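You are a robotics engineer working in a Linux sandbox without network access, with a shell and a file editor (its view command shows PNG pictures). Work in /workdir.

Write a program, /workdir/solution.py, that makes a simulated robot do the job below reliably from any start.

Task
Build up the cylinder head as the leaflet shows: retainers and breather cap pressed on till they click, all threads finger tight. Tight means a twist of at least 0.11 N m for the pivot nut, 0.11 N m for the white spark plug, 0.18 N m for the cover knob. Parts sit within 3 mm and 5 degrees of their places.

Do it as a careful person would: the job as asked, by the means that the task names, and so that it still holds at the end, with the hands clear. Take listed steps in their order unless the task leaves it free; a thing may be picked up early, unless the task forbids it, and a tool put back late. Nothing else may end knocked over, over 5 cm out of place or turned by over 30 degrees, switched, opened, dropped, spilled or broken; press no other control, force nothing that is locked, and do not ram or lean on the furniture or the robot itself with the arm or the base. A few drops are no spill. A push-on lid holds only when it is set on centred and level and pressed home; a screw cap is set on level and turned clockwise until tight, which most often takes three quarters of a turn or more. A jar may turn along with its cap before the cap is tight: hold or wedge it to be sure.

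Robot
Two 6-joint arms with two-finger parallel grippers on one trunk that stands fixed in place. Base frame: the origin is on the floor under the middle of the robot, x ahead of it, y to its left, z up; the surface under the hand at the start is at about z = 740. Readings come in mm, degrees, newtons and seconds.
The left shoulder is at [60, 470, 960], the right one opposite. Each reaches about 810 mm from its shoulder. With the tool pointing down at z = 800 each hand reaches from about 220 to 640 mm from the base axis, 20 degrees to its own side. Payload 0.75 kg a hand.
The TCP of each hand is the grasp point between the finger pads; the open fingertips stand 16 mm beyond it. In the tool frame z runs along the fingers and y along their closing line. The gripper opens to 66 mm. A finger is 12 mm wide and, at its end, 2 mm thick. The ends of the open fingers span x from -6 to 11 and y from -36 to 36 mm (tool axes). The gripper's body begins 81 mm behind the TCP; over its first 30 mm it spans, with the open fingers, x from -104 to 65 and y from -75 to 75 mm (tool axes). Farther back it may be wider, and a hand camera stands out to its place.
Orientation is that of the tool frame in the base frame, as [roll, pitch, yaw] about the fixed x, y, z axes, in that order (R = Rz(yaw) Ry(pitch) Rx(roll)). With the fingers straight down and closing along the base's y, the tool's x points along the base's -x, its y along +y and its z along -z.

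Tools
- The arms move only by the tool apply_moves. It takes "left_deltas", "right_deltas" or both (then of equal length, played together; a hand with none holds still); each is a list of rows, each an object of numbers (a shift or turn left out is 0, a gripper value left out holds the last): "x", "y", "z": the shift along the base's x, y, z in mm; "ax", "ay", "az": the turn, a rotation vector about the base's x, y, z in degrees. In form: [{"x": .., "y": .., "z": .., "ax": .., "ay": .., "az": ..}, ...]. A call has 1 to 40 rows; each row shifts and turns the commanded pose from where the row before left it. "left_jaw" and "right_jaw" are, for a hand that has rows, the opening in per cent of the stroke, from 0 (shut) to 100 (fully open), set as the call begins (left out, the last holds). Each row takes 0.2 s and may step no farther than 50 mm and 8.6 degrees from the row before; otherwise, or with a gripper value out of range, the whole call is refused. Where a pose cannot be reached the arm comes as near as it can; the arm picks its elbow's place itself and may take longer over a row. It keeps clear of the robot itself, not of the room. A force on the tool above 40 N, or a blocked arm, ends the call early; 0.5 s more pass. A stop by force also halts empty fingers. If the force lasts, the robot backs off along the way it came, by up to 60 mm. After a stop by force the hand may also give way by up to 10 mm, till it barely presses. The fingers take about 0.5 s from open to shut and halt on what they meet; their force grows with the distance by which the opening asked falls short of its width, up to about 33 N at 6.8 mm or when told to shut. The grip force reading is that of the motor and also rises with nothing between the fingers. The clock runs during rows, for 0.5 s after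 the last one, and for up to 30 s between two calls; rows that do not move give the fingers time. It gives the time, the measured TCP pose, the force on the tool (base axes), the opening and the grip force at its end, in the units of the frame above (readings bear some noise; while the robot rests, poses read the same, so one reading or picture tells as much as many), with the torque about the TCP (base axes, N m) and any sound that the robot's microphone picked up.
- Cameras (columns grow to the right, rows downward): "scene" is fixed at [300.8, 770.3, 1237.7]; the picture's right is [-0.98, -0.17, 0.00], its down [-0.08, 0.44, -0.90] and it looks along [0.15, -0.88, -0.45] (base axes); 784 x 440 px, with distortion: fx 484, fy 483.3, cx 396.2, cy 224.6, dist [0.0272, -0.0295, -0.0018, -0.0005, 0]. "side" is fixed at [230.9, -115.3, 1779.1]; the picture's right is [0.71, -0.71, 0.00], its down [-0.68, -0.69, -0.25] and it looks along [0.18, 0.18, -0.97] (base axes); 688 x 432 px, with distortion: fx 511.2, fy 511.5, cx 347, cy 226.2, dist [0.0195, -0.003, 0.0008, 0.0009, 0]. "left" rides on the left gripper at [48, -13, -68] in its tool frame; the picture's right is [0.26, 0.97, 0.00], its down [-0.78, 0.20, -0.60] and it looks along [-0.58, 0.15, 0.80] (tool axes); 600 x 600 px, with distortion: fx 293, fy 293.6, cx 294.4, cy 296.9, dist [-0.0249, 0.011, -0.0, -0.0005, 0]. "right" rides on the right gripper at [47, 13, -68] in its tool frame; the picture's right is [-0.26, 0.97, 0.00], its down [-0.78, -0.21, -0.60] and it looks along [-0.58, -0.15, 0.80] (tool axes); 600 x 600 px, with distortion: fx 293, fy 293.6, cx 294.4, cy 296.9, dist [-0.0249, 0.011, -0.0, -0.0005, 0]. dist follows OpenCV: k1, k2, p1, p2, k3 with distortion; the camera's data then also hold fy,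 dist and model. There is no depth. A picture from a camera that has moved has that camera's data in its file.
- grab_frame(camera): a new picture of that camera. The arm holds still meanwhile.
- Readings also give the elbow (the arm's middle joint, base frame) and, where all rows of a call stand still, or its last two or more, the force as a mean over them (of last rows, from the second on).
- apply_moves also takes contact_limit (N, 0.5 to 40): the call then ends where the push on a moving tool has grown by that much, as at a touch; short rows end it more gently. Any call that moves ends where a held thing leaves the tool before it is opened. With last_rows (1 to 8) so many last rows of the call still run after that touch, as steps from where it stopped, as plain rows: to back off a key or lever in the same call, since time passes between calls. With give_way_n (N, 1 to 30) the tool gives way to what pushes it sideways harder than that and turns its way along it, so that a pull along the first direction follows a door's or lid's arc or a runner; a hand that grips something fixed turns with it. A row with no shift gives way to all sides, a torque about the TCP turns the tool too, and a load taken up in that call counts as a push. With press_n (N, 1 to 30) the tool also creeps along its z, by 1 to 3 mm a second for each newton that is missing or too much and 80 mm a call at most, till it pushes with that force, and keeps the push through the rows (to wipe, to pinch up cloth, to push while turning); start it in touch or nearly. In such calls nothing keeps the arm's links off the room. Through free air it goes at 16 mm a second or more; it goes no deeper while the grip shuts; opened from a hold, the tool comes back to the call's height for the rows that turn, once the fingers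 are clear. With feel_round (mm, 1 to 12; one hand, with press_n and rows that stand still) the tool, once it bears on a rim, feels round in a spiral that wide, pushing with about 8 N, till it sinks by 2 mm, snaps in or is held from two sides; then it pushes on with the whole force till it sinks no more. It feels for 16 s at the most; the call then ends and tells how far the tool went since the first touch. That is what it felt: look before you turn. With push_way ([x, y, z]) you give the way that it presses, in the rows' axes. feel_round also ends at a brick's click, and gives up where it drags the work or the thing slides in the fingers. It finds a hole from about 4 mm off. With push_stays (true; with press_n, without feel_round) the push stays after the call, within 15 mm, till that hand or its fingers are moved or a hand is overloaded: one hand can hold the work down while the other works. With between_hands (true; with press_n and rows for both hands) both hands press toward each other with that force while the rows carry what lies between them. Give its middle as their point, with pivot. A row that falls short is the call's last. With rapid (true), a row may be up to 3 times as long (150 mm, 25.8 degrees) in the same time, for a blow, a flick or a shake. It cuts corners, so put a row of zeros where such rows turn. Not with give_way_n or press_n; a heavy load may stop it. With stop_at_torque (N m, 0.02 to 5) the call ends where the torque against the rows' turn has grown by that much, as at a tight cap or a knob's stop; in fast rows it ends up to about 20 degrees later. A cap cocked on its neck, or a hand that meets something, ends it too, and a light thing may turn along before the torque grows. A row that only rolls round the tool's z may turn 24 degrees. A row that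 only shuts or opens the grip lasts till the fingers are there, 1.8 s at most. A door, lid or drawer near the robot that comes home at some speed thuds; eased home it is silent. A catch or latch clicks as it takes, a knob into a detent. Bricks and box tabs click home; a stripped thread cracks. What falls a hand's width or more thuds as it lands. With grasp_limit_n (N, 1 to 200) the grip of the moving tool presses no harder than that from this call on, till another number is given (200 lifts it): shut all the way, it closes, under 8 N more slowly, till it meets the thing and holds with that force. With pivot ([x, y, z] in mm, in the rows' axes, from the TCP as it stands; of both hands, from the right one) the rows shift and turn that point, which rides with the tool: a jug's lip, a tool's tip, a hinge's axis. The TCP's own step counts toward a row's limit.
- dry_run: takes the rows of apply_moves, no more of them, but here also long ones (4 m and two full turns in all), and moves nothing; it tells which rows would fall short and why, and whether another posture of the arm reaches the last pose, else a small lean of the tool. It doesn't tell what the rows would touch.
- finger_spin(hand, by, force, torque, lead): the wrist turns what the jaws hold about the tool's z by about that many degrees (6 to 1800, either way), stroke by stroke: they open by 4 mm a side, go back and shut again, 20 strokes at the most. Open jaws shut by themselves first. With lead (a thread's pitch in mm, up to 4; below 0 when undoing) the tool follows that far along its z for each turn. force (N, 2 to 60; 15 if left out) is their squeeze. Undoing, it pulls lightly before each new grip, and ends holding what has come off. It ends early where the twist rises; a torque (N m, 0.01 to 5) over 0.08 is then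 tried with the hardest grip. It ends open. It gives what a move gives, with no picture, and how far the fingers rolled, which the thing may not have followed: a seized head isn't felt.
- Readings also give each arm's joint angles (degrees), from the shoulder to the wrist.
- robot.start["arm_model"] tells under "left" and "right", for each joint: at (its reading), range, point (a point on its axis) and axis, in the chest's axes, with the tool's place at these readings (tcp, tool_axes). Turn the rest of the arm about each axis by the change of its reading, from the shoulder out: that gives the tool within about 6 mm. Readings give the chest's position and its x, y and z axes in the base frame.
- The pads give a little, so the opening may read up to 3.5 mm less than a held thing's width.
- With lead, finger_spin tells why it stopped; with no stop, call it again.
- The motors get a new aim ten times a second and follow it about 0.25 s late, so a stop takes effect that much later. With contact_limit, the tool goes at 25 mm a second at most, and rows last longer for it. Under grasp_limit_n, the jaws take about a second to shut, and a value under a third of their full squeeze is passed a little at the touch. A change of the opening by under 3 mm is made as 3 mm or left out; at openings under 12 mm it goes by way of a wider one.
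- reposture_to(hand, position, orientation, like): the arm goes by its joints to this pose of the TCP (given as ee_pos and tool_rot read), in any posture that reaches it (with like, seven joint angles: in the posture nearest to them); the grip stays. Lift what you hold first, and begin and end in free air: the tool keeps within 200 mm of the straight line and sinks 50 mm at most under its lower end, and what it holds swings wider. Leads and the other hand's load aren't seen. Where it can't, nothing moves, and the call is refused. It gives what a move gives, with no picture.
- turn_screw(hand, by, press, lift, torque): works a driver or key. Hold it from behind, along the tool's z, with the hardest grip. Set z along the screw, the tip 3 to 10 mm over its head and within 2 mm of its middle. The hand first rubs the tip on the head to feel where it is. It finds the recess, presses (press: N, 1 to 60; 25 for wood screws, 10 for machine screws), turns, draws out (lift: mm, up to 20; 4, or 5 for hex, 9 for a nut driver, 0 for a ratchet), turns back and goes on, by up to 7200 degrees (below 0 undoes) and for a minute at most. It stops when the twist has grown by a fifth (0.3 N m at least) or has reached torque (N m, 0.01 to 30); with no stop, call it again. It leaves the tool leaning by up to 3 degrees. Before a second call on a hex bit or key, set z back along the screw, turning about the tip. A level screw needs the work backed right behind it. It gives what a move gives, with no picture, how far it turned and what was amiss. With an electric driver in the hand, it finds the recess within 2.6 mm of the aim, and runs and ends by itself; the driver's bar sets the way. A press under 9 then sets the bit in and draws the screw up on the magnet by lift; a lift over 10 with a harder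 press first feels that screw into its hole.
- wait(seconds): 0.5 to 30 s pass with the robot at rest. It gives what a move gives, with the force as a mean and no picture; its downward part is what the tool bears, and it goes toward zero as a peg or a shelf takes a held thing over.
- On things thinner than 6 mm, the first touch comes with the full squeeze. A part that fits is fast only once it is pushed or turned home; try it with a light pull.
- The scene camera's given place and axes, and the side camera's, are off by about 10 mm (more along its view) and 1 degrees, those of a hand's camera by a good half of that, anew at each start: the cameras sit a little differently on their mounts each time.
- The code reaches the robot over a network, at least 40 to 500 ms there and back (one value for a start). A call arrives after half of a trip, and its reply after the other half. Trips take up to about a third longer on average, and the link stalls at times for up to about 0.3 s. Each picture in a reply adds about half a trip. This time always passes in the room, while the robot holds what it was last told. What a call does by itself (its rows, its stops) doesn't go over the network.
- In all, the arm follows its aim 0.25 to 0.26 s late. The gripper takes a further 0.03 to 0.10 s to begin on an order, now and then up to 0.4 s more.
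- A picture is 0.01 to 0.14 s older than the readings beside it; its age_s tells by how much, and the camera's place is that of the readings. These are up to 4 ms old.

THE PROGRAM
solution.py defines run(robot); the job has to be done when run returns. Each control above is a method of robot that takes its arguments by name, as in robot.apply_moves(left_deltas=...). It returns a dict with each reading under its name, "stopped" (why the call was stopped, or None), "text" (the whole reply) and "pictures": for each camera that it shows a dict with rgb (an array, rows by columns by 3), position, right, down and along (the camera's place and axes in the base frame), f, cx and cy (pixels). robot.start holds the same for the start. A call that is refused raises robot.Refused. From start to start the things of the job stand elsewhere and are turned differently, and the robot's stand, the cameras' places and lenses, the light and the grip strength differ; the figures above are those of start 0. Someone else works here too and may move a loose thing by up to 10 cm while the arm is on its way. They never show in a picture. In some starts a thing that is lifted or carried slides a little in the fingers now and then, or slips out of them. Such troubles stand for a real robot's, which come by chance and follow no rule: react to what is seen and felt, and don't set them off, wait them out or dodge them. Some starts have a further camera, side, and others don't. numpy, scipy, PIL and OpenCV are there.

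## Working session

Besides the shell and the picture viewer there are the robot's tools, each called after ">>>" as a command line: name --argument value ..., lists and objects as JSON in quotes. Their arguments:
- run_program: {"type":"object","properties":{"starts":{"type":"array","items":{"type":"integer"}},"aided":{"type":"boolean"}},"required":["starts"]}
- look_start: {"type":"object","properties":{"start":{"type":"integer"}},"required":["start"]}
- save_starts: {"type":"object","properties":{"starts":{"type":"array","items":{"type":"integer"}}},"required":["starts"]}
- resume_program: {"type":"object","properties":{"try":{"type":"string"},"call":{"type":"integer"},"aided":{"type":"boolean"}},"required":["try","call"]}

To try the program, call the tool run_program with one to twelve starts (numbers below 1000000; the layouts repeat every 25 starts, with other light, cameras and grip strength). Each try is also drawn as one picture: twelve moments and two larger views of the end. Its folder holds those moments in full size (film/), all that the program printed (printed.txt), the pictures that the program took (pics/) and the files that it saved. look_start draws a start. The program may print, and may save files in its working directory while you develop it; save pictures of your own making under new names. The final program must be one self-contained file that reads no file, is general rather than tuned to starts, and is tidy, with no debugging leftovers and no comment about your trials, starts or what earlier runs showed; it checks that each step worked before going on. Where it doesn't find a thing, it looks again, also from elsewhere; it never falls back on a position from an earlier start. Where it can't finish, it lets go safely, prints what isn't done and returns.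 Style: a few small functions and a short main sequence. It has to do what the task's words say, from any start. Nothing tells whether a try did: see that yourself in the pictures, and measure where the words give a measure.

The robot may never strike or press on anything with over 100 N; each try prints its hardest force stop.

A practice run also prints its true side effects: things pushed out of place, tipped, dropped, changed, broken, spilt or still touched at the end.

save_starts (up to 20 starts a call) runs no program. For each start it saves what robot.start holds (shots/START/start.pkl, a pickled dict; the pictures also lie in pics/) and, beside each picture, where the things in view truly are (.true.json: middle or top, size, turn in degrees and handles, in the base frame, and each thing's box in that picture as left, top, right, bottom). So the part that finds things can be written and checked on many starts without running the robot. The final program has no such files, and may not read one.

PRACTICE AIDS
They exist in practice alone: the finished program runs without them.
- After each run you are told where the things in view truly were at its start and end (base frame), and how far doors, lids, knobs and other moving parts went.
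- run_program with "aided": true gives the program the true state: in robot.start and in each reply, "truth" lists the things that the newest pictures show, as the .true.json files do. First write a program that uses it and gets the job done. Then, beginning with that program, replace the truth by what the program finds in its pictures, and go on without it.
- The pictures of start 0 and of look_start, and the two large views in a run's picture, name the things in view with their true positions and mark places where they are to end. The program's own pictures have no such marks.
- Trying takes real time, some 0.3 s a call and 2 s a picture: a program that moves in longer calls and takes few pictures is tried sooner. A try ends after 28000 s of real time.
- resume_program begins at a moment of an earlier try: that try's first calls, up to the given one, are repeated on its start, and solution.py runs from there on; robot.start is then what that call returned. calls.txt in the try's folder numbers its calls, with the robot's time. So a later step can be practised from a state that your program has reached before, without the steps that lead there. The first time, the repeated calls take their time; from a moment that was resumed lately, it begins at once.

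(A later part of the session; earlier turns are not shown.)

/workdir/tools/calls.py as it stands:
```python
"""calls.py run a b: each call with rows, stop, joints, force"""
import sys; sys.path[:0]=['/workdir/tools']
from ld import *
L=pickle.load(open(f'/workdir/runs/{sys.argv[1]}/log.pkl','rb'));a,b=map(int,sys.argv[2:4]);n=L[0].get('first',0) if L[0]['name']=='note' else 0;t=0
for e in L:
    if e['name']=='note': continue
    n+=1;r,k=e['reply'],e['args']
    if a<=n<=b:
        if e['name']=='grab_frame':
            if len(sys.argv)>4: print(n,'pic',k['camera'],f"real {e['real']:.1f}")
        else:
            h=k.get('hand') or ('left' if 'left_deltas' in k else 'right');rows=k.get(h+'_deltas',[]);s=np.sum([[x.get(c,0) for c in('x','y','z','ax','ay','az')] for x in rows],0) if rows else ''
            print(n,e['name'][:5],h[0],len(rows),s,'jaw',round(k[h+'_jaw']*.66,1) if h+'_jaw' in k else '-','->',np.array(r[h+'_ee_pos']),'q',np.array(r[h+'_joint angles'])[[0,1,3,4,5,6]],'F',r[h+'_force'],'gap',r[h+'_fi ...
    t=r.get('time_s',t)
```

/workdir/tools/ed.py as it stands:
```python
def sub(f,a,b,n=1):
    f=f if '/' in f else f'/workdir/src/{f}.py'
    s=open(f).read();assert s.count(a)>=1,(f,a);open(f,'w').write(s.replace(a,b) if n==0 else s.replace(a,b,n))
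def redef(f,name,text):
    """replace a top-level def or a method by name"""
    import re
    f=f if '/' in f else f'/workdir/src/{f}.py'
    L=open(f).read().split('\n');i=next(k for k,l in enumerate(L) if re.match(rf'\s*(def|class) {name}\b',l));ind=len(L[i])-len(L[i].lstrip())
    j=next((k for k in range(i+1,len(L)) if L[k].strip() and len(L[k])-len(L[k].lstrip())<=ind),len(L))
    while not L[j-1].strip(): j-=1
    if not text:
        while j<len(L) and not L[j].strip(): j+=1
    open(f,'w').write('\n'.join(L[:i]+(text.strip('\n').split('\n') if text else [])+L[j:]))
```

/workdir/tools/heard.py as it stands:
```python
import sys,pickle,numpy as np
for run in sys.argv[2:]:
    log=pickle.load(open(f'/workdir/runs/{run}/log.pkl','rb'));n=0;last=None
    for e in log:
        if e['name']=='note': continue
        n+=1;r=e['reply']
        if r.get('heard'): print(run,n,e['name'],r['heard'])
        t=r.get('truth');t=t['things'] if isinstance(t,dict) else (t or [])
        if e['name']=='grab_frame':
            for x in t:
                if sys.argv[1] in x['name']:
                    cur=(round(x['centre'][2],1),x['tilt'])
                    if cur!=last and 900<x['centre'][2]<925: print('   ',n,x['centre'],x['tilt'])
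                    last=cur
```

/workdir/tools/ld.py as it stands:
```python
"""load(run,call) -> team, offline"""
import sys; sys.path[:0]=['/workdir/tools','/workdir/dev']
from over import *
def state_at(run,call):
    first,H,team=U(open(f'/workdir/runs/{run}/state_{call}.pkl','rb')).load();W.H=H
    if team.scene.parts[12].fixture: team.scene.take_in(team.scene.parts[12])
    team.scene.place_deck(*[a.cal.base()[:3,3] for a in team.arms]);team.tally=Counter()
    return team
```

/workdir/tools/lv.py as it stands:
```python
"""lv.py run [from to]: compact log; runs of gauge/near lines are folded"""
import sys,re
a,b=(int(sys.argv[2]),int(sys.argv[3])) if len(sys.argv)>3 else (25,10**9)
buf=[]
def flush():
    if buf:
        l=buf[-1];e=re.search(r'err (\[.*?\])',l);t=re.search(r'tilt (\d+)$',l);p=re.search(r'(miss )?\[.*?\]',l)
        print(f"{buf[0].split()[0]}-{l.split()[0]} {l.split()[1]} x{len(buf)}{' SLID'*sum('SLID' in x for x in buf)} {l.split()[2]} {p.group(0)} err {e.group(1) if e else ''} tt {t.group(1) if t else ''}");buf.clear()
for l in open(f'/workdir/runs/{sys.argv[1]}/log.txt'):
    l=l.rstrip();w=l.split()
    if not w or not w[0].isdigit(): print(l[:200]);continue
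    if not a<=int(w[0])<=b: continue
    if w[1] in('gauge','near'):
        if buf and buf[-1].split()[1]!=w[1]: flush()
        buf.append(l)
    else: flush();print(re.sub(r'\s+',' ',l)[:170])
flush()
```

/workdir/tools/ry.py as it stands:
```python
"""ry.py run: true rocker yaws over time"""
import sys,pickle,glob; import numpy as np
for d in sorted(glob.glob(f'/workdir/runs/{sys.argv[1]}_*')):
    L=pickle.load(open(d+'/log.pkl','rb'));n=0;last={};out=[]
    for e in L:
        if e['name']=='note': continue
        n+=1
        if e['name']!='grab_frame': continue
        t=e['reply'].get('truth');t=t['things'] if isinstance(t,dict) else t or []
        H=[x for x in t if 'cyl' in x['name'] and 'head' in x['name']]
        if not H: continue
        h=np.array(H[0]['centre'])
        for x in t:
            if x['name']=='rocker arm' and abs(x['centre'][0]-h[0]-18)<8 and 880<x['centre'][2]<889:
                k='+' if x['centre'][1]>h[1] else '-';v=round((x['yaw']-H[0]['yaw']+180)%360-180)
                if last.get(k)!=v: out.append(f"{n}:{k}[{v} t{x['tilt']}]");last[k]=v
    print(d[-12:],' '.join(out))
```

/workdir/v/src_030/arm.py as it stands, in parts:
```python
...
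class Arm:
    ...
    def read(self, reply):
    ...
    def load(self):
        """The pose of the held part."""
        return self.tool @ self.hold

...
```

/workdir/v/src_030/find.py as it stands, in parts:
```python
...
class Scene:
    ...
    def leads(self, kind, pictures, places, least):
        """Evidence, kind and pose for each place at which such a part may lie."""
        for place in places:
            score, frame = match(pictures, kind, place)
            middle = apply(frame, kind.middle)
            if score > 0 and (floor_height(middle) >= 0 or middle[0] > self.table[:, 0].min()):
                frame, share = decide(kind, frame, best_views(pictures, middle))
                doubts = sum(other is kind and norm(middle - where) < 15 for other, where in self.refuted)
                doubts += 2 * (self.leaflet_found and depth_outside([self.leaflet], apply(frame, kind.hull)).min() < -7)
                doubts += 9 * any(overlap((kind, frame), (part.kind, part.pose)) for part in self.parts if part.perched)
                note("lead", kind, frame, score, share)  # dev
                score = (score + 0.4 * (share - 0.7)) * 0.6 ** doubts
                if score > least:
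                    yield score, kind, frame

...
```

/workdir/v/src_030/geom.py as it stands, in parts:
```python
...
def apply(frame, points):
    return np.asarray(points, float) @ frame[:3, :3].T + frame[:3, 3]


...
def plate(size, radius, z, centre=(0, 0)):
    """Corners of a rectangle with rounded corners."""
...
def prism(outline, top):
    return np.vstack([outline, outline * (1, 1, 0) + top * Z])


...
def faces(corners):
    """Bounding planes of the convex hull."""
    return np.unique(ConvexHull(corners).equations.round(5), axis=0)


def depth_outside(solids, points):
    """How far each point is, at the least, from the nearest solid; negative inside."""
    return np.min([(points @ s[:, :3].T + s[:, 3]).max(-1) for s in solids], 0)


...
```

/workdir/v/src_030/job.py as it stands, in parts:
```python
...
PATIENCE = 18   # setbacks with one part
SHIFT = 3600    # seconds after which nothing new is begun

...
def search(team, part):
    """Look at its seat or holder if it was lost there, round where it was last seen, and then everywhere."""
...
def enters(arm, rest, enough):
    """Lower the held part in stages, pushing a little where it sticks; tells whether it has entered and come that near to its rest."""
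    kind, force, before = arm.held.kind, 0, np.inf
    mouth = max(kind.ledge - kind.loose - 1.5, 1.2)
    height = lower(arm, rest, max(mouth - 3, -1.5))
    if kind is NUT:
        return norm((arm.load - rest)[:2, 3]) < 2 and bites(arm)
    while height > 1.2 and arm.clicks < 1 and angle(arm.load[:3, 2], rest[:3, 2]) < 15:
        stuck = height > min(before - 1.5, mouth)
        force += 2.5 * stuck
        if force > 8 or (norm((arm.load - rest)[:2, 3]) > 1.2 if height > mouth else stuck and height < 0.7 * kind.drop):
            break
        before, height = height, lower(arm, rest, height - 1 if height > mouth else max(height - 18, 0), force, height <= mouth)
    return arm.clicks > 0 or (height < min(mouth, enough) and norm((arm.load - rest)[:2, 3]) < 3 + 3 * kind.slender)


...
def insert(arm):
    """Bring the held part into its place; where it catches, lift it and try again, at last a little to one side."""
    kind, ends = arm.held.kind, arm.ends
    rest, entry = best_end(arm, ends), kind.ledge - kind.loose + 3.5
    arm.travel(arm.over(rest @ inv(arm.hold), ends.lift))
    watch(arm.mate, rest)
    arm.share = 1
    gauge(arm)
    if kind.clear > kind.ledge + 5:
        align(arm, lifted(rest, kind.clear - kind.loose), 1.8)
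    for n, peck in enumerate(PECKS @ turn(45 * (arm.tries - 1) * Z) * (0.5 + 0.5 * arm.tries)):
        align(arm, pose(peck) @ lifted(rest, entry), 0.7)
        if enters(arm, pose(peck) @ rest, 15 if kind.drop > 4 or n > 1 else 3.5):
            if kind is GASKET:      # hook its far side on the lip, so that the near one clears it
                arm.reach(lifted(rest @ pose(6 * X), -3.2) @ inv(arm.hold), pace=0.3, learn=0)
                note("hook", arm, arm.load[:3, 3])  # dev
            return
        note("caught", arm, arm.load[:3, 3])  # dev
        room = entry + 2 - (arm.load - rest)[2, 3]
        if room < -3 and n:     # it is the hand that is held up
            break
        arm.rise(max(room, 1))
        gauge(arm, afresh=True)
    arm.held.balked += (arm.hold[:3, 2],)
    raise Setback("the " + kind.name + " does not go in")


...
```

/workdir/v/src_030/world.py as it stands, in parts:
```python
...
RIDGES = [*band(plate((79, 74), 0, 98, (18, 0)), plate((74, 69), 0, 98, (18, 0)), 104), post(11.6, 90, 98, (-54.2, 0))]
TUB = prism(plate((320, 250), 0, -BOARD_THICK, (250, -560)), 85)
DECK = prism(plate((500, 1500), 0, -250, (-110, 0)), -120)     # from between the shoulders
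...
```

View /workdir/v/a.png

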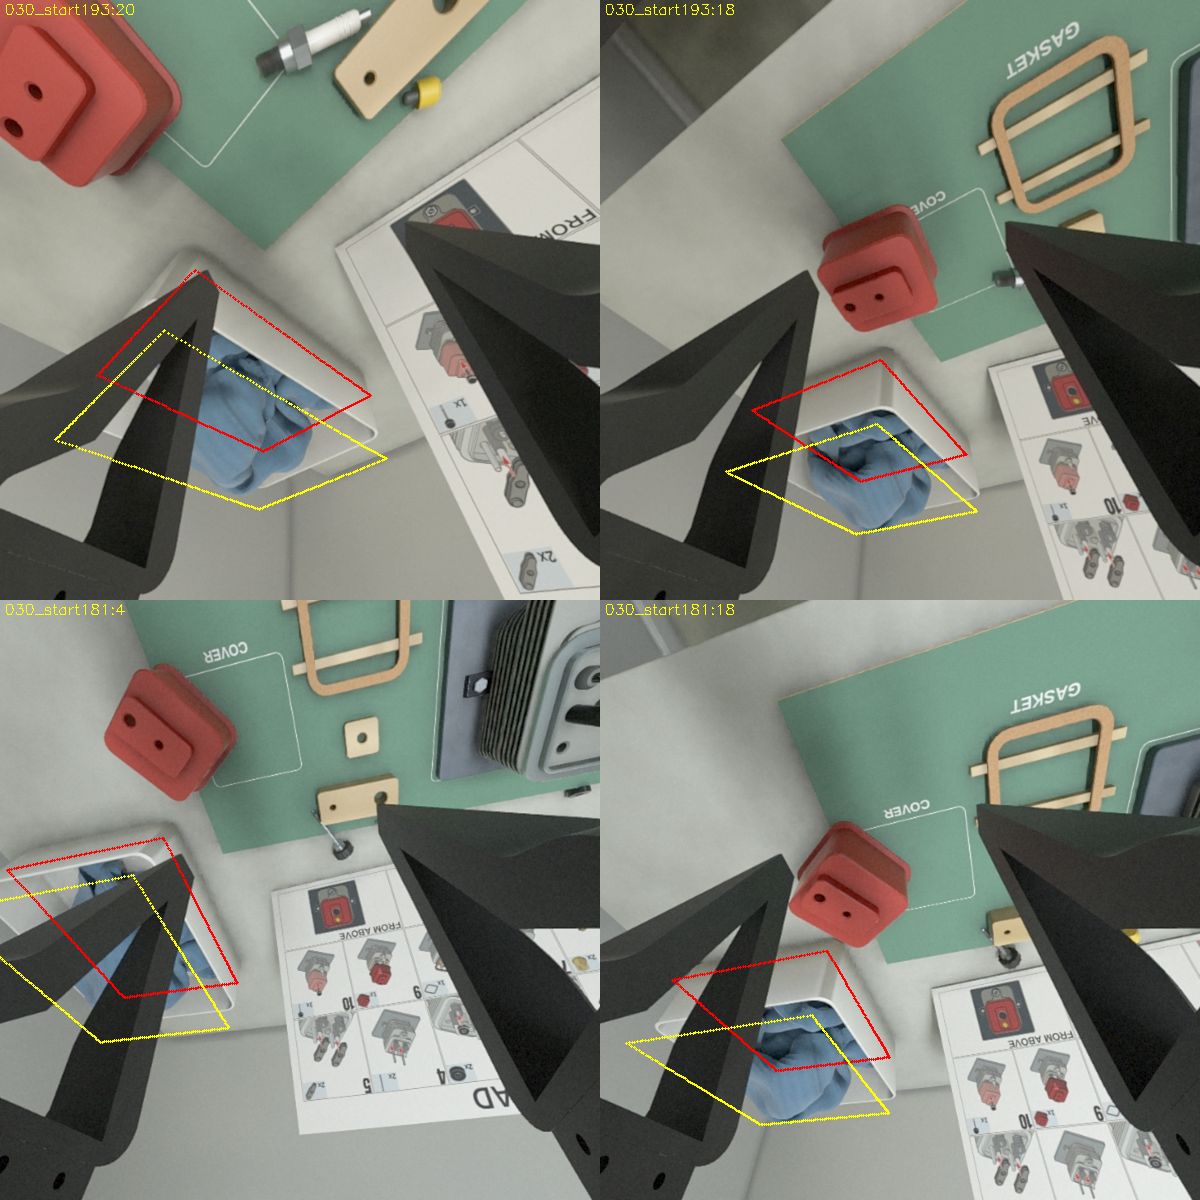

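```bash
cd /workdir && python3 - <<'E'
import sys; sys.path.insert(0,'tools')
from ed import *
sub('world','TUB = prism(plate((320, 250), 0, -BOARD_THICK, (250, -560)), 85)','TUB = prism(plate((350, 280), 0, -BOARD_THICK, (247, -548)), 85)')
sub('find','''doubts += 2 * (self.leaflet_found and depth_outside([self.leaflet], apply(frame, kind.hull)).min() < -7)''','''doubts += 2 * (depth_outside([faces(self.tub), self.leaflet][:1 + self.leaflet_found], apply(frame, kind.hull)).min() < -7)''')
sub('job','''    return arm.clicks > 0 or (height < min(mouth, enough) and norm((arm.load - rest)[:2, 3]) < 3 + 3 * kind.slender)''','''    aside = norm(apply(arm.load - rest, kind.slender * (mouth - height) * Z)[:2])
    return arm.clicks > 0 or (height < min(mouth, enough) and aside < 3 + 3 * kind.slender)''')
sub('job','if room < -3 and n:','if room < 1.5 and n:')
sub('job','SHIFT = 3600 ','SHIFT = 3000 ')
E
for s in 176 178 182 184 187 188 189 192; do echo "## $s"; grep "SETBACK" runs/030_start$s/log.txt | cut -c1-130 | sed 's/ F \[.*//'; done; grep -h "rocker yaw" runs/030_start176/log.txt | cut -c1-140 | tail -14; python3 tools/ry.py 030 2>&1 | tail -12 | cut -c1-200
```

```text
## 176
532 !! SETBACK nut the hand does not come free
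536 !! SETBACK nut the hand does not come free
540 !! SETBACK nut the hand does not come free
544 !! SETBACK nut the hand does not come free
717 !! SETBACK cover the rocker cover does not lie as was thought
## 178
410 !! SETBACK arm the rocker arm does not lie as was thought
760 !! SETBACK cover stopped in row 5 (left hand): the held thing left the tool; the commanded pose is now the measured one
## 182
677 !! SETBACK cover the rocker cover does not lie as was thought
730 !! SETBACK knob the cover knob does not lie as was thought
749 !! SETBACK knob stopped in row 3 (right hand): the held thing left the tool; the commanded pose is now the measured one
770 !! SETBACK knob the fingers did not close on the cover knob
791 !! SETBACK knob stopped in row 4 (right hand): the force on the tool passed its limit at 40 N (the readings are from after the
1081 !! SETBACK cap the breather cap does not go in
## 184
809 !! SETBACK gasket the gasket does not sit right
1120 !! SETBACK cap the breather cap does not click
## 187
558 !! SETBACK nut the pivot nut is not tight yet
## 188
478 !! SETBACK nut the pivot nut does not lie as was thought
793 !! SETBACK gasket the gasket does not sit right
## 189
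## 192
51 !! SETBACK spring the valve spring does not lie as was thought
83 !! SETBACK spring the valve spring does not lie as was thought
364 !! SETBACK arm the rocker arm does not lie as was thought
590 !! SETBACK nut stopped in row 15 (left hand): the held thing left the tool; the commanded pose is now the measured one
909 !! SETBACK knob stopped in row 5 (right hand): the force on the tool passed its limit at 40 N (the readings are from after the
915 !! SETBACK knob stopped in row 6 (right hand): the force on the tool passed its limit at 40 N (the readings are from after the
924 !! SETBACK knob stopped in row 2 (right hand): the held thing left the tool; the commanded pose is now the measured one
476   rocker yaw 1.8 0.85 |true [ 20.7  19.4 135. ] err [-1.   0.6  0.3] yaw 1 tilt 0
479   rocker yaw 1.4 0.85 |true [ 19.7  19.3 135. ] err [0.  0.6 0.3] yaw 1 tilt 0
495   rocker yaw 1.0 0.85 |true [ 20.6  20.4 135. ] err [-0.8 -0.8 -0. ] yaw 0 tilt 0
577   rocker yaw 0.5 0.91 |true [ 20.3 -19.6 135. ] err [-0.9 -0.1  0.5] yaw 0 tilt 0
588   rocker yaw 0.6 0.90 |true [ 19.3 -19.7 135. ] err [ 0.2 -0.4  0.1] yaw -1 tilt 0
030_start176 326:+[2 t1] 361:-[1 t3] 483:+[1 t0] 588:-[0 t0] 633:-[1 t0] 703:+[0 t0] 712:+[-1 t0]
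030_start178 402:+[0 t3] 460:-[1 t2] 496:-[0 t0] 522:-[1 t0] 622:-[0 t0] 740:-[1 t0]
030_start181 
030_start182 287:+[1 t2] 290:+[0 t1] 345:-[0 t1] 456:+[-1 t0]
030_start184 348:+[0 t1] 353:+[1 t0] 408:-[0 t3] 493:+[0 t0] 537:+[1 t2] 540:+[0 t0] 545:+[-2 t0] 558:+[-3 t0] 674:-[-1 t0] 800:-[0 t0]
030_start187 417:+[2 t5] 445:-[1 t2] 450:-[0 t0] 585:+[1 t0] 786:-[1 t0] 795:-[2 t0]
030_start188 317:+[0 t1] 352:-[0 t0] 638:-[-1 t0]
030_start189 384:+[0 t3] 387:+[1 t3] 415:-[1 t1] 605:+[0 t0] 695:+[1 t0]
030_start192 355:+[-1 t1] 360:+[0 t0] 398:-[0 t2] 402:-[-2 t0] 473:+[-1 t0] 570:-[1 t0] 610:-[0 t0] 732:-[1 t0] 740:-[0 t0]
030_start193 398:+[1 t1] 478:-[0 t1] 608:+[0 t0] 694:-[1 t0] 697:-[0 t0] 741:-[-2 t0]
```

```bash
cd /workdir && python3 tools/lv.py 030_start176 495 560 | cut -c1-210; python3 tools/calls.py 030_start176 524 550 | cut -c1-220; echo; python3 tools/lv.py 030_start192 575 612 | cut -c1-210
```

```text
495 tight [ 18. 20. 138.5] tilt 0.2 yaw -66 0.98 |true [ 18.6 20.3 145. ] err [-0.6 -0.4 -0.2] yaw 83 tilt 0
495 rocker yaw 1.0 0.85 |true [ 20.6 20.4 135. ] err [-0.8 -0.8 -0. ] yaw 0 tilt 0
495 == nut#9 placed=False t=917 real=2543 cpu=187
495 plan nut right cost 22 lean -45 w 13.5 gap 28.6 final True tilt 45
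497 confirm [-38.9 326.3 -0. ] tilt 0.0 yaw -14 0.59 |true [-38.7 326.4 7. ] err [-0.2 -0.1 -0.7] yaw 16 tilt 0
499-503 near x3 0.81 miss [ 0.2  0.2 -2.1] err [-0.   0.  -0.7] tt 0
507-507 gauge x1 0.75/1 [-38.9 326.7  37.4] err [-0.1 -0.8 -0.3] tt 3
507 == nut#9 placed=False t=937 real=2577 cpu=189
508 watch left [-12.3 260.1 120.3]
511-517 gauge x3 0.89/2 [ 19.4 -19.  148.9] err [-0.  -1.3  0.2] tt 1
517 lower -1.5 0 2.11
521 bites [ 16.8 -18.8 157.3] roll -58.6 F [-16.3, -14.3, -21.6] T [0.73, 0.09, -0.01] gap 13.2 [-0.3 0. 0.4]
526 inspect 0.92 True [ 17.5 -20.4 147. ] tilt 0.2 yaw 105 |true [ 17.3 -19.7 153. ] err [ 0.1 -0.7 0.3] yaw -107 tilt 0
526 == nut#9 placed=True t=968 real=2660 cpu=192
526 stroke right 240 lean 0 [ 35.6 24.8 82.4 1.7 72. -132.1] [ 34.9 25. 82.1 1.7 72.1 107.2]
532 !! SETBACK nut the hand does not come free F [-0.2, -0.2, -4.4] T [0.16, -0.04, 0.04] gap 19.2
533 == nut#9 placed=True t=984 real=2677 cpu=196
533 stroke right 240 lean 0 [ 35.6 24.8 82.4 1.7 72. -132.1] [ 34.9 25. 82.1 1.7 72.1 107.2]
536 !! SETBACK nut the hand does not come free F [1.4, 1.3, -1.9] T [0.07, -0.08, -0.06] gap 19.2
537 == nut#9 placed=True t=989 real=2682 cpu=196
537 stroke right 240 lean 0 [ 35.7 25.3 81.6 1.7 72.3 -87. ] [ 35.1 24.6 82.7 1.7 71.9 152.4]
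540 !! SETBACK nut the hand does not come free F [2.1, 3.0, 0.4] T [-0.03, -0.06, 0.01] gap 19.2
541 == nut#9 placed=True t=996 real=2687 cpu=196
541 stroke right 240 lean 0 [ 35.7 25.3 81.6 1.7 72.3 -87. ] [ 35.1 24.6 82.7 1.7 71.9 152.4]
544 !! SETBACK nut the hand does not come free F [-2.2, -2.5, 0.8] T [0.03, -0.14, 0.04] gap 19.2
545 == nut#9 placed=True t=1001 real=2692 cpu=196
545 stroke right 240 lean 0 [ 35.6 24.8 82.4 1.7 72. -132.1] [ 34.9 25. 82.1 1.7 72.1 107.2]
554 twist [ 18.1 -19.4 156.3] roll 106.1 F [7.0, 4.9, 1.9] T [-0.02, -0.2, 0.12] gap 13.2 None
557 twist [ 17.5 -18.1 153. ] roll 106.3 F [10.3, 7.2, -0.1] T [-0.24, 0.07, 0.08] gap 13.2 None
560 twist [ 18.1 -19.4 152.2] roll 106.1 F [7.5, 6.1, -0.1] T [-0.02, -0.27, 0.13] gap 13.2 None
524 apply r 4 [ 2.1 -0.  51.8  0.7 -0.6  0.3] jaw - -> [ 440.6 -182.1  953.7] q [ 49.9  44.8  51.3 -34.6 110.7 -63.3] F [-0.2, -0.2, -4.4] gap 19.2 dt 1.6/1.8  
527 apply l 3 [-1.7  1.1 40.8 -0.2 -0.  -0. ] jaw - -> [ 444.8  -10.2 1036.9] q [ 41.5  34.4  53.9  35.1  65.2 -54.2] F [-4.4, 3.9, -4.0] gap 65.9 dt 3.2/1.8  
528 apply l 3 [-4.7 -0.6 18.2 -1.3 -0.9 -0.4] jaw - -> [ 442.1  -12.2 1047.9] q [ 41.7  34.   52.8  35.4  66.  -54. ] F [3.8, -1.9, -2.7] gap 65.9 dt 1.4/1.1  
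529 apply l 4 [ 1.3  1.3 27.5  0.9  0.8 -0.1] jaw - -> [ 440.4  -11.1 1089.5] q [ 41.7  35.1  43.   33.7  73.2 -49. ] F [-11.6, 11.6, -6.7] gap 65.9 dt 3.5/2.7  
530 apply l 5 [-3.1  2.7 36.6  0.4  0.2 -0.2] jaw - -> [ 439.9   -8.4 1107.2] q [ 41.7  36.6  36.5  32.4  77.9 -46.2] F [-12.5, 12.4, -9.4] gap 65.9 dt 3.5/2.8  
531 apply l 5 [ 0.3 -0.7 -5.4  0.5  0.8  0.1] jaw - -> [ 441.    -9.1 1104. ] q [ 41.5  37.2  36.1  32.9  78.1 -45.8] F [-5.6, 6.1, -3.2] gap 65.9 dt 1.8/1.6  
532 apply l 5 [-1.8 -1.6 -0.7  0.3 -0.3 -0.2] jaw - -> [ 441.2  -10.7 1093.3] q [ 41.7  37.2  38.   32.6  76.9 -46.3] F [-6.7, 6.6, -6.3] gap 65.9 dt 1.6/1.6  
533 apply r 2 [ -1.9   1.2 -10.7  -0.5   0.8   0. ] jaw - -> [ 442.6 -183.1  960.6] q [ 49.7  44.1  51.  -34.7 110.8 -63.3] F [1.4, 1.3, -1.9] gap 19.2 dt 1.1/0.9  
534 apply l 4 [-18.5  19.5  15.6   0.7  -1.1  -1.8] jaw - -> [ 422.4    5.8 1106.9] q [ 41.7  30.8  46.   32.7  76.5 -48.9] F [12.6, -11.5, 5.4] gap 65.9 dt 2.1/1.8  
535 apply l 2 [-9.1  7.2  0.7  1.7 -0.6 -3.5] jaw - -> [ 412.7   12.9 1105.2] q [ 41.7  30.5  46.1  32.7  80.  -51.3] F [-0.6, 0.7, -3.5] gap 65.9 dt 1.2/1.1  
536 apply l 2 [-9.   7.9 -2.5  2.2  0.  -3.5] jaw - -> [ 404.    20.  1105.2] q [ 41.7  30.1  46.   32.5  83.1 -53.6] F [5.9, -5.5, 0.4] gap 65.9 dt 1.2/0.9  
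537 repos r 0  jaw - -> [ 443.2 -182.5  960.6] q [ 49.7  44.1  51.  -34.7 110.5 -63.3] F [2.1, 3.0, 0.4] gap 19.2 dt 1.1/0.9  
538 apply l 4 [ 3.5 -1.9  0.5  1.6  1.7  0.7] jaw - -> [ 404.7   21.3 1116. ] q [ 41.7  32.2  39.8  31.8  87.6 -50.5] F [-11.9, 9.5, -7.8] gap 65.9 dt 1.8/1.4  
539 apply l 5 [-0.9 -0.5  0.6 -0.2  0.2 -0.2] jaw - -> [ 404.    20.1 1115. ] q [ 41.7  32.3  40.   32.3  87.5 -50.9] F [-7.6, 7.0, -5.2] gap 65.9 dt 1.9/1.4  
540 apply l 5 [-0. -0. -0.  0. -0. -0.] jaw - -> [ 404.2   19.9 1117.1] q [ 41.7  32.7  38.9  32.3  88.1 -50.6] F [-10.8, 10.6, -7.2] gap 65.9 dt 1.8/1.4  
541 repos r 0  jaw - -> [ 443.2 -182.4  960.8] q [ 49.7  44.1  50.9 -34.7 110.6 -63.4] F [-2.2, -2.5, 0.8] gap 19.2 dt 1.0/0.8  
542 apply l 3 [-23.3  21.   21.8   0.3  -1.3  -2.5] jaw - -> [ 384.6   38.6 1131.3] q [ 41.7  26.4  46.3  32.   88.3 -52.9] F [12.6, -10.5, 5.9] gap 65.9 dt 1.6/1.3  
543 apply l 2 [-9.1  9.5  2.1  1.7 -0.4 -3.4] jaw - -> [ 374.8   48.1 1132.4] q [ 41.7  25.8  46.3  31.8  91.8 -55.3] F [1.7, -1.4, -1.3] gap 65.9 dt 1.2/0.9  
544 apply l 2 [-9.3 10.   0.7  1.9 -0.1 -3.5] jaw - -> [ 364.7   58.2 1134.8] q [ 41.7  25.1  46.6  31.7  95.3 -57.6] F [0.3, -0.9, -2.0] gap 65.9 dt 1.3/1.2  
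545 repos r 0  jaw - -> [ 443.1 -182.4  960.9] q [ 49.7  44.1  50.9 -34.7 110.6 -63.4] F [-4.3, -5.1, -1.2] gap 19.2 dt 1.1/1.5  
546 apply l 23 [ -45.   363.5 -160.7   26.3   12.9   96.3] jaw - -> [315.  423.5 988.3] q [ 10.3 -23.7 127.8   0.   65.9   1.3] F [4.7, 0.1, 1.2] gap 65.9 dt 5.7/4.5  
547 apply r 20 [ -4.8 -11.6   1.5  39.1  28.7  54.1] jaw 22.7 -> [ 437.9 -190.7  958.5] q [  35.9   23.    77.5    1.5   78.6 -131.8] F [5.6, 4.8, -0.7] gap 22.3 dt 5.0/3.5  
549 apply r 2 [ -0.5  -0.5 -35.5  -1.5   0.7   0.4] jaw - -> [ 438.  -192.2  935.2] q [  35.9   24.    80.5    1.1   74.9 -132.3] F [1.1, 1.4, 2.4] gap 22.3 dt 2.4/1.7  

580 twist [ 17.2 -21. 150. ] roll 116.2 F [6.4, -7.4, 1.5] T [-0.09, -0.07, 0.13] gap 13.2 None
584 rocker yaw 1.0 0.86 |true [ 19. -20. 135.] err [ 0.8 -0.5 -0. ] yaw 1 tilt 0
586 twist [ 18.7 -19.8 146. ] roll -89.0 F [0.7, -1.3, 0.1] T [-0.16, -0.13, -0.02] gap 13.2 2
590 !! SETBACK nut stopped in row 15 (left hand): the held thing left the tool; the commanded pose is now the measured one F [-1.8, 1.6, -2.9] T [-0.1, -0.03, -0.06] gap 
593 == nut#9 placed=True t=1086 real=2909 cpu=205
593 stroke left 240 lean 0 [ -44.1 36.3 63.8 -7.2 79.6 -137.8] [-44.7 36.8 63. -7.2 80. 101.6]
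605 twist [ 19.6 -19.5 148.2] roll -84.6 F [-8.3, 8.3, -4.0] T [-0.13, -0.15, 0.07] gap 13.2 4
607 snug [ 20.4 -18. 146.7] roll -93.0 F [-7.6, 7.0, -0.2] T [0.07, 0.04, 0.06] gap 13.2 |true [ 18. -20. 145.] err [0. 0. 0.1] yaw -44 tilt 0
610 tight [ 18.2 -20.1 138. ] tilt 0.2 yaw -72 0.95 |true [ 18. -20. 145.] err [ 0.2 -0.1 -0.7] yaw -47 tilt 0
610 rocker yaw 0.3 0.87 |true [ 19. -20. 135.] err [ 1.2 -0.7 -0.1] yaw 0 tilt 0
610 == plug#10 placed=False t=1112 real=2970 cpu=207
610 plan plug left cost 58 lean -72 w 11.0 gap 28.794162973769513 final True tilt 28
612 confirm [ 118.2 -187.6 11.6] tilt 89.0 yaw -178 0.38 |true [ 118. -150. 11.] err [-0.4 1. 1.3] yaw -89 tilt 90
```

```bash
cd /workdir && python3 tools/lv.py 030_start192 1013 1040 | cut -c1-210; python3 tools/calls.py 030_start192 1026 1036 | cut -c1-230;  python3 tools/lv.py 030_start192 48 125 | grep -v "lower\|watch" | cut -c1-190; grep -h " snug" runs/030_*/log.txt | cut -c1-125
```

```text
1013-1013 gauge x1 0.88/1 [ -54.1 -283.4   41.7] err [-1.6 -0.3  0.1] tt 89
1013 == cap#14 placed=False t=1794 real=5126 cpu=287
1014 watch right [ -95.5 -139.8 93.4]
1017-1029 gauge x5 0.93/2 [ 46.6  -0.3 162. ] err [-0.2  0.6 -0. ] tt 1
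1029 lower 4.0 0 2.97
1032-1032 gauge x1 0.91/2 [ 46.   -0.2 159. ] err [-0.7  0.7 -0. ] tt 1
1032 lower 0 0.0 -0.1
1036 END t=1833 real=5255 not done: []
1027 apply l 3 [  1.1  -0.2 -13.1   0.2   0.5  -0.5] jaw - -> [463.6 113.8 954.8] q [25.2 49.  47.5 49.8 99.4 71.3] F [-15.5, 8.0, -1.8] gap 16.6 dt 2.2/5.3  
1030 apply l 2 [ 0.1  0.7 -4.4  0.2  0.4 -0.8] jaw - -> [463.8 113.7 952.4] q [25.2 49.3 47.4 49.8 99.4 71.3] F [-10.8, 5.5, 1.3] gap 16.6 dt 1.9/7.6  
1033 apply l 3 [0 0 0 0 0 0] jaw 22.6 -> [464.3 113.8 950.6] q [ 25.2  50.1  46.5  49.9 100.   71.3] F [-14.2, 6.6, -0.5] gap 22.6 dt 2.3/10.0  snap
1034 apply l 4 [-1.7  0.5 46.2 -0.   0.1 -1. ] jaw - -> [463.6 115.4 992.8] q [ 25.1  49.9  38.8  51.1 105.9  77. ] F [-11.3, 4.9, -2.9] gap 22.6 dt 1.5/4.0  
1035 apply l 27 [-150.2  311.4    9.5   31.7  -63.4  -38.4] jaw - -> [ 312.9  422.2 1011.7] q [ 10.4 -25.4 124.7   0.5  70.4   0.8] F [3.3, -1.7, 2.3] gap 22.6 dt 6.3/10.7  
1036 apply r 17 [ -90.9 -457.1   18.8  -14.6   26.7  -55. ] jaw - -> [ 313.9 -426.6 1009.9] q [  9.9 -25.5 125.1  -0.3  69.7  -0.3] F [5.6, 1.1, 1.8] gap 65.5 dt 4.2/8.2  
49 inspect 1.00 True [-3.8 20.5 98.2] tilt 0.5 yaw 0 |true [ -4. 20. 107.] err [0.2 0.4 1.7] yaw -162 tilt 0
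49 == spring#1 placed=False t=116 real=352 cpu=61
49 plan spring left cost 33 lean 90 w 19 gap 31.0 final False tilt 1
51 !! SETBACK spring the valve spring does not lie as was thought F [-9.8, 3.4, 1.9] T [-0.03, 0.1, 0.13] gap 65.5
52 == spring#1 placed=False t=132 real=392 cpu=71
58 search
58 spring [138.7 156.2 0.2] tilt 91.3 yaw 3 0.35
58 == spring#1 placed=False t=153 real=442 cpu=78
58 plan spring left cost 33 lean -45 w 19 gap 31.0 final True tilt 46
60 confirm [138.5 155.7 0.2] tilt 91.3 yaw 3 0.35 |true [149. 156. -1.] err [-0.1 0.5 1. ] yaw 2 tilt 90
60 plan spring left cost 35 lean 90 w 19 gap 31.0 final False tilt 1
63 confirm [139. 156.3 0.2] tilt 91.3 yaw 3 0.35 |true [149. 156. -1.] err [0.4 0.7 1. ] yaw 2 tilt 90
65-69 near x3 0.94 miss [1.2 0.7 1.5] err [0.4 0.6 1. ] tt 90
72-72 gauge x1 0.76/1 [140.7 155.4  41.8] err [1.2 0.6 0.5] tt 90
72 == spring#1 placed=False t=193 real=525 cpu=96
74-78 gauge x3 0.75/1 [ 73.1 328.9  10.8] err [ 1.1  1.2 -0.3] tt 88
81 aside [ 72.9 328.5 9.5] tilt 90.0 yaw 98 0.35 |true [ 81. 333. 11.] err [ 1. 0.9 -1.5] yaw 26 tilt 88
81 == spring#1 placed=False t=205 real=553 cpu=97
81 plan spring left cost 19 lean 54 w 19 gap 31.0 final True tilt 36
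83 !! SETBACK spring the valve spring does not lie as was thought F [-13.1, -1.7, 2.1] T [0.19, -0.09, 0.12] gap 65.5
85 == spring#1 placed=False t=214 real=569 cpu=99
91 search
91 spring [ 72.8 328.6 10.9] tilt 91.5 yaw 30 0.32
91 == spring#1 placed=False t=233 real=609 cpu=106
91 plan spring left cost 24 lean 45 w 19 gap 31.0 final True tilt 44
93 confirm [ 72.4 327.7 10.9] tilt 91.4 yaw 30 0.32 |true [ 82. 333. 10.] err [-0.6 0.1 0.6] yaw 31 tilt 90
95-97 near x2 0.96 miss [-0.4  1.2  0. ] err [-0.9 -0.1  0.6] tt 90
100-100 gauge x1 0.79/1 [ 91.9 336.4  51.9] err [-0.2  0.2  1.1] tt 90
100 == spring#1 placed=False t=252 real=642 cpu=110
102-110 gauge x5 SLID 0.71/1 [ -3.7 -20.4 124.7] err [-1.9 -0.4  0.2] tt 170
112-112 gauge x1 0.46/1 [ -4.4 -18.9 107.3] err [-1.4  0.  -0.2] tt 170
114-114 gauge x1 0.64/1 [ -2.6 -19.7 107. ] err [-0.9  0.3 -0.5] tt 171
116-116 gauge x1 SLID 0.72/1 [ -1.5 -21.5 106.8] err [-1.1 -0.5  0.3] tt 173
118-118 gauge x1 0.55/1 [ -1.1 -21.3 106.3] err [-1.1 -0.8  0.7] tt 178
120-120 gauge x1 SLID 0.83/1 [ -7.3 -18.8  98.1] err [-2.3 -0.8  0.5] tt 174
120 caught [ -3.3 -18.5 108.8] roll -119.1 F [4.4, 2.4, 16.1] T [-0.11, -0.44, -0.03] gap 18.5 [ -7.3 -18.8 98.1]
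122-124 gauge x2 0.54/1 [ -3.4 -20.  130.6] err [-2.5 -1.  -0.9] tt 171
492   snug [  9.3  31.9 149.8] roll -87.1 F [3.6, 1.8, -0.4] T [0.03, 0.11, 0.05] gap 0.0   |true [ 17.7  19.3 145. ] err [0.
585   snug [ 17.2 -18.9 150. ] roll -88.2 F [-1.7, -1.0, 1.7] T [-0.13, 0.06, 0.21] gap 13.2   |true [ 18.3 -19.7 145. ] err 
647   snug [-55.7   2.  112.8] roll -94.6 F [-7.0, -5.4, 0.3] T [-0.02, -0.11, 0.23] gap 21.8   |true [-54.    0.1 120. ] err
853   snug [ 15.4   2.2 180.5] roll -87.1 F [-8.2, -5.8, 0.4] T [0.03, -0.21, 0.42] gap 25.6   |true [ 18.    0.3 148. ] err 
545   snug [ 22.1  21.2 148.1] roll -60.2 F [-2.7, 4.0, -0.5] T [0.16, 0.0, 0.34] gap 14.6   |true [ 17.4  20.7 145. ] err [ 
630   snug [ 25.3 -17.3 149.1] roll -65.7 F [1.8, 0.2, -2.1] T [0.14, 0.01, 0.15] gap 13.0   |true [ 18.6 -20.3 145. ] err [-
704   snug [-47.2   2.3 112.5] roll -67.3 F [-0.8, 3.5, 0.2] T [0.17, -0.01, 0.1] gap 20.5   |true [-54.   -0.1 120. ] err [-
990   snug [ 22.6   1.5 180.6] roll -62.0 F [-0.6, 1.0, -2.1] T [0.18, 0.12, 0.5] gap 25.4   |true [ 18.    0.7 148. ] err [ 
453   snug [ 18.5  20.5 150.2] roll -55.0 F [11.2, 7.7, 6.2] T [-0.12, 0.15, 0.46] gap 13.9   |true [ 18.  20. 145.] err [0. 
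546   snug [ 14.5 -17.4 149. ] roll -96.9 F [-11.7, -8.7, -0.3] T [0.06, 0.04, 0.31] gap 14.8   |true [ 18. -20. 145.] err [0
633   snug [-55.3   0.5 113.6] roll -85.7 F [-6.2, -7.2, 0.8] T [-0.07, 0.0, 0.24] gap 22.0   |true [-54.   0. 120.] err [-0.
897   snug [ 15.1   4.4 181.4] roll -77.0 F [-11.1, -10.7, 0.2] T [0.09, -0.01, 0.45] gap 25.5   |true [ 18.   0. 148.] err [
555   snug [ 18.3  21.5 153.4] roll -12.1 F [5.2, 5.0, 2.7] T [0.07, -0.02, -0.03] gap 13.6   |true [ 18.  20. 145.] err [0. 
671   snug [ 17.7 -17.5 150.6] roll -38.3 F [13.1, 12.4, 3.8] T [-0.01, 0.15, 0.21] gap 15.1   |true [ 18. -21. 145.] err [0.
759   snug [-53.8  -0.8 112.4] roll -82.7 F [-7.3, -10.9, 0.3] T [-0.05, -0.04, 0.21] gap 22.1   |true [-54.   0. 120.] err [
1059   snug [ 16.4   0.1 178.3] roll -13.4 F [3.6, 4.0, -1.5] T [0.08, -0.17, 0.4] gap 25.6   |true [ 18.   0. 148.] err [-0.
602   snug [ 17.3  19.2 147.8] roll -65.1 F [-13.4, -9.7, -0.9] T [0.12, -0.06, 0.01] gap 13.7   |true [ 18.  20. 145.] err [
681   snug [ 17.2 -20.7 147.4] roll -85.4 F [-5.9, -4.5, 0.4] T [0.03, 0.16, 0.29] gap 14.8   |true [ 18. -20. 145.] err [0. 
753   snug [-54.4  -0.5 112.3] roll -90.4 F [-5.2, -5.7, 0.0] T [-0.12, 0.03, 0.47] gap 22.7   |true [-54.   0. 120.] err [-0
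942   snug [ 17.5  -1.3 180.6] roll -68.1 F [-11.9, -12.6, 0.1] T [0.09, -0.02, 0.65] gap 25.6   |true [ 18.   0. 148.] err [
453   snug [ 18.3  19.1 149.7] roll -44.2 F [9.4, -10.7, 4.8] T [0.14, 0.08, 0.42] gap 13.9   |true [ 18.  20. 145.] err [0. 
635   snug [ 17.2 -25.2 158.4] roll -21.7 F [7.7, -10.2, 7.1] T [0.12, 0.05, 0.07] gap 0.0   |true [ 18. -20. 145.] err [0.  
745   snug [-37.8   6.  116. ] roll -62.9 F [-0.3, 0.3, -0.9] T [0.05, 0.03, 0.06] gap 0.0   |true [-54.   0. 120.] err [-0.2
1078   snug [ 17.6  -0.5 178.7] roll -17.6 F [11.3, -12.8, 3.4] T [0.08, 0.08, 0.48] gap 25.5   |true [ 18.  -1. 148.] err [-
527   snug [  8.3  29.6 149.5] roll -79.3 F [-1.5, -1.6, -1.8] T [0.06, -0.05, -0.03] gap 0.0   |true [ 18.  20. 145.] err [0
626   snug [ 15.7  -7.5 150.9] roll -51.0 F [-2.9, -1.7, -1.6] T [0.05, -0.14, 0.0] gap 0.0   |true [ 18.1 -20.1 145. ] err [
710   snug [-68.1  12.  112.7] roll -88.2 F [3.3, 2.6, -0.6] T [0.03, -0.04, -0.02] gap 0.0   |true [-54.   -0.8 120. ] err [
871   snug [ 17.6   2.2 180.5] roll -64.3 F [0.8, 1.3, 0.9] T [-0.01, 0.17, 0.41] gap 25.6   |true [ 18.    0.9 148. ] err [-
481   snug [ 19.5  19.8 150.7] roll -60.6 F [-8.0, 7.3, 0.2] T [-0.09, -0.1, 0.16] gap 14.9   |true [ 18.  20. 145.] err [0. 
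607   snug [ 20.4 -18.  146.7] roll -93.0 F [-7.6, 7.0, -0.2] T [0.07, 0.04, 0.06] gap 13.2   |true [ 18. -20. 145.] err [0. 
682   snug [-38.    5.3 115.5] roll -66.0 F [-2.1, 4.0, -2.3] T [-0.09, 0.0, -0.08] gap 0.0   |true [-54.   0. 120.] err [-0.
977   snug [ 17.8  -1.3 181.7] roll -119.4 F [-4.1, 2.9, 0.8] T [0.12, 0.16, 0.31] gap 25.4   |true [ 18.   0. 148.] err [0.6
605   snug [ 18.2  20.3 150.2] roll -23.2 F [9.7, -12.0, 2.2] T [0.03, 0.11, 0.37] gap 14.0   |true [ 18.  20. 145.] err [0. 
738   snug [ 19.1 -18.8 148.2] roll -22.5 F [8.6, 8.3, 1.0] T [-0.04, 0.18, 0.24] gap 15.0   |true [ 18. -20. 145.] err [0.  
807   snug [-54.9  -0.3 112.1] roll -44.2 F [8.8, -14.8, 0.7] T [0.13, 0.01, 0.11] gap 21.7   |true [-54.   1. 120.] err [-0.
```

```bash
cd /workdir && cat > /tmp/capz.py <<'E'
import pickle,glob,numpy as np,re,os
for f in sorted(glob.glob('/workdir/runs/02[2-9]*/log.pkl')+glob.glob('/workdir/runs/030*/log.pkl')):
    L=pickle.load(open(f,'rb'));L=L['log'] if isinstance(L,dict) else L
    d=os.path.dirname(f);txt=open(d+'/log.txt').read() if os.path.exists(d+'/log.txt') else ''
    m=re.search(r'^(\d+) == cap#14',txt,re.M)
    if not m: continue
    c0=int(m.group(1));n=L[0].get('first',0) if L[0]['name']=='note' else 0;out=[];last=None
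    for e in L:
        if e['name']=='note': continue
        n+=1;r=e['reply']
        if n<c0: continue
        if r.get('heard') and 'thud' not in str(r['heard']): out.append(f"{n}:{r['heard']}")
        t=r.get('truth')
        if e['name']=='grab_frame' and t:
            t=t['things'] if isinstance(t,dict) else t
            for x in t:
                if x['name']=='breather cap' and 915<x['centre'][2]<923 and x['centre'][2]!=last: last=x['centre'][2];out.append(f'{n}:z{last}')
    print(d.split('/')[-1],out)
E
python3 /tmp/capz.py | cut -c1-200; ls runs/030_start192; cat runs/030_start192/printed.txt | head; python3 tools/heard.py crack 030 2>&1 | tail -3
```

```text
022_start26 ['394:snap', '395:z920.0', '409:pop', '436:z921.0', '451:snap']
023_start30 ['213:snap', '214:z920.0', '228:z922.0', '236:z920.0', '252:z922.0', '260:z920.0', '272:z922.0', '284:z920.0', '294:z922.0', '304:z920.0', '305:pop', '312:z921.0']
026_start77 ['1008:z922.0', '1010:z921.0', '1024:snap']
026_start86 ['675:z922.0', '676:snap', '677:z920.0']
027_start101 ['1354:z922.0', '1357:z921.0', '1370:snap']
027_start106 ['1263:z921.0', '1264:z922.0', '1268:z921.0', '1276:snap']
027_start112 ['1257:z922.0', '1261:z921.0', '1271:snap']
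028_start125 ['1810:z921.0']
028_start133 ['1409:z922.0', '1412:z921.0', '1427:snap']
028_start141 ['1571:z921.0', '1642:snap']
028_start144 ['845:z922.0', '850:z921.0', '863:snap']
028_start147 ['841:z922.0', '844:z921.0', '859:snap']
028_start148 ['1079:z921.0', '1096:snap']
029_start152 ['992:z922.0', '996:z921.0', '1011:snap']
029_start154 ['1168:z921.0', '1175:snap', '1187:z920.0']
029_start155 ['1028:z921.0', '1041:snap']
029_start159 ['1176:z921.0', '1189:snap']
029_start160 ['1173:z922.0', '1177:z921.0', '1192:snap']
029_start161 ['1247:z921.0', '1255:snap']
029_start163 []
029_start165 ['1219:z922.0', '1225:z921.0', '1295:snap']
029_start168 ['1462:z921.0', '1474:snap']
029_start171 ['1131:z922.0', '1136:z921.0', '1148:snap']
030_start176 ['886:z921.0', '894:snap']
030_start178 ['1028:z922.0', '1032:z921.0', '1042:snap']
030_start182 ['1119:z922.0', '1124:z921.0', '1139:snap']
030_start184 ['1096:z922.0', '1099:z921.0', '1130:snap']
030_start187 ['966:z922.0', '971:z921.0', '982:snap']
030_start188 ['1146:z922.0', '1150:z921.0', '1162:snap']
030_start189 ['922:z921.0', '937:snap']
030_start192 ['1031:z921.0', '1033:snap']
calls.txt
film
film.png
log.pkl
log.txt
pics
printed.txt
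solution.py
state_100.pkl
state_1013.pkl
state_1034.pkl
state_144.pkl
state_155.pkl
state_175.pkl
state_187.pkl
state_196.pkl
state_219.pkl
state_231.pkl
state_24.pkl
state_240.pkl
state_270.pkl
state_282.pkl
state_324.pkl
state_334.pkl
state_34.pkl
state_361.pkl
state_366.pkl
state_372.pkl
state_383.pkl
state_403.pkl
state_413.pkl
state_438.pkl
state_484.pkl
state_49.pkl
state_493.pkl
state_518.pkl
state_52.pkl
state_570.pkl
state_58.pkl
state_593.pkl
state_610.pkl
state_621.pkl
state_653.pkl
state_685.pkl
state_702.pkl
state_72.pkl
state_733.pkl
state_743.pkl
state_753.pkl
state_763.pkl
state_787.pkl
state_801.pkl
state_81.pkl
state_85.pkl
state_91.pkl
state_910.pkl
state_916.pkl
state_926.pkl
state_927.pkl
state_934.pkl
state_980.pkl
state_990.pkl
state_999.pkl
not done []
    log=pickle.load(open(f'/workdir/runs/{run}/log.pkl','rb'));n=0;last=None
                    ~~~~^^^^^^^^^^^^^^^^^^^^^^^^^^^^^^^^^^^^^
FileNotFoundError: [Errno 2] No such file or directory: '/workdir/runs/030/log.pkl'
```

```bash
cd /workdir && cat > /tmp/tight.py <<'E'
import re,glob
for f in sorted(glob.glob('/workdir/runs/030*/log.txt')):
    L=open(f).read().split('\n');out=[]
    for i,l in enumerate(L):
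        if ' snug ' in l:
            y0=re.search(r'yaw (-?\d+) tilt',l);t=next(x for x in L[i:] if ' tight ' in x);y1=re.findall(r'yaw (-?\d+) tilt',t)
            stops=[x.split()[-1] for x in L[max(0,i-8):i] if ' twist ' in x][-3:]
            out.append(f"{l.split()[0]}:{'/'.join(stops)} d{(int(y1[-1])-int(y0.group(1))+180)%360-180 if y0 and y1 else '?'}")
    print(f.split('/')[3],out)
E
python3 /tmp/tight.py; python3 tools/lv.py 030_start187 540 606 | grep -v "gauge" | cut -c1-200
```

```text
030_start176 ['492:None/4/0 d-1', '585:None/15/0 d0', '647:None/8/0 d0', '853:None/3/0 d-21']
030_start178 ['545:None/13/2 d-3', '630:None/0/0 d0', '704:None/9/1 d0', '990:None/3/0 d-18']
030_start181 []
030_start182 ['453:None/11/2 d-1', '546:None/1/1 d-5', '633:None/8/0 d0', '897:None/3/0 d-16']
030_start184 ['555:None/7/4 d-4', '671:None/1/1 d-2', '759:None/8/0 d0', '1059:None/1/0 d-19']
030_start187 ['602:3/3 d-3', '681:None/14/2 d-1', '753:None/9/1 d0', '942:None/2/0 d-22']
030_start188 ['453:None/11/3 d-1', '635:None/7/3 d-4', '745:None/9/1 d0', '1078:None/1/0 d-17']
030_start189 ['527:None/0/0 d0', '626:None/1/1 d-2', '710:None/8/0 d1', '871:None/2/0 d-15']
030_start192 ['481:None/0/1 d-1', '607:None/2/4 d-3', '682:None/9/1 d0', '977:None/1/0 d-9']
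030_start193 ['605:None/6/2 d-4', '738:None/7/5 d-30', '807:None/0/0 d0']
541 twist [ 16.8 20.8 152.3] roll 129.0 F [12.5, 9.4, 1.0] T [-0.11, 0.17, 0.07] gap 13.0 None
544 twist [ 16.7 20.1 150.9] roll 129.0 F [11.7, 8.3, -0.1] T [-0.12, 0.13, 0.1] gap 13.3 None
547 twist [ 16.8 20.2 151.1] roll 129.1 F [10.9, 8.5, 2.0] T [-0.08, 0.17, 0.08] gap 13.3 None
550 twist [ 16.9 20.1 150. ] roll 129.0 F [11.7, 8.6, -0.4] T [-0.14, 0.14, 0.09] gap 13.0 None
553 twist [ 17.1 19.5 149.5] roll 129.0 F [11.4, 8.9, -0.4] T [-0.2, 0.11, 0.13] gap 13.3 None
555 rocker yaw 2.6 0.79 |true [ 20. 20. 135.] err [-0.5 0.2 0.4] yaw 2 tilt 0
558 tight [ 18. 20. 139.7] tilt 0.3 yaw 30 0.95 |true [ 18. 20. 146.] err [ 0.1 0. -0. ] yaw 121 tilt 0
558 rocker yaw 0.0 0.76 |true [ 20. 20. 135.] err [0.3 0.8 0.2] yaw 2 tilt 0
558 !! SETBACK nut the pivot nut is not tight yet F [2.6, -0.5, -4.2] T [0.08, -0.06, 0.07] gap 23.0
559 == nut#8 placed=True t=694 real=2113 cpu=146
559 stroke right 240 lean 0 [ 39.2 38.9 60.3 1.4 80.2 -139.8] [38.6 39.4 59.3 1.4 80.7 99.6]
567 twist [ 18. 19.3 148.3] roll 99.6 F [8.4, 7.2, 1.4] T [0.15, -0.04, 0.01] gap 13.7 None
569 rocker yaw 3.0 0.82 |true [ 20. 20. 135.] err [0.1 0.4 0.1] yaw 2 tilt 0
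572 tight [ 18. 20.1 138.7] tilt 0.2 yaw 16 0.82 |true [ 18. 20. 145.] err [ 0.1 0.1 -0. ] yaw -95 tilt 0
572 rocker yaw 2.3 0.94 |true [ 20. 20. 135.] err [0.1 0.6 0.1] yaw 2 tilt 0
585 rocker yaw 1.1 0.88 |true [ 20. 20. 135.] err [-0. 0.1 0.1] yaw 1 tilt 0
585 == nut#8 placed=True t=728 real=2192 cpu=149
585 stroke right 240 lean 0 [ 39.2 39.1 60. 1.7 80.4 -109.8] [ 38.6 38.8 60.4 1.7 80.2 129.5]
596 twist [ 17.1 18.7 149.2] roll -60.5 F [-5.5, -4.5, -3.7] T [0.02, -0.2, -0.02] gap 13.3 3
600 twist [ 17. 19.9 147.3] roll -59.2 F [-7.1, -5.1, -0.1] T [0.11, -0.26, -0.02] gap 13.3 3
602 snug [ 17.3 19.2 147.8] roll -65.1 F [-13.4, -9.7, -0.9] T [0.12, -0.06, 0.01] gap 13.7 |true [ 18. 20. 145.] err [0. 0. 0.1] yaw -109 tilt 0
605 tight [ 18.1 20. 137.4] tilt 0.5 yaw 36 0.87 |true [ 18. 20. 145.] err [ 0.1 -0.1 -1.3] yaw -112 tilt 0
605 rocker yaw 1.4 0.73 |true [ 20. 20. 135.] err [0.2 0.1 0.2] yaw 1 tilt 0
605 == nut#9 placed=False t=761 real=2272 cpu=151
605 plan nut right cost 14 lean 36 w 13.5 gap 28.6 final True tilt 36
```

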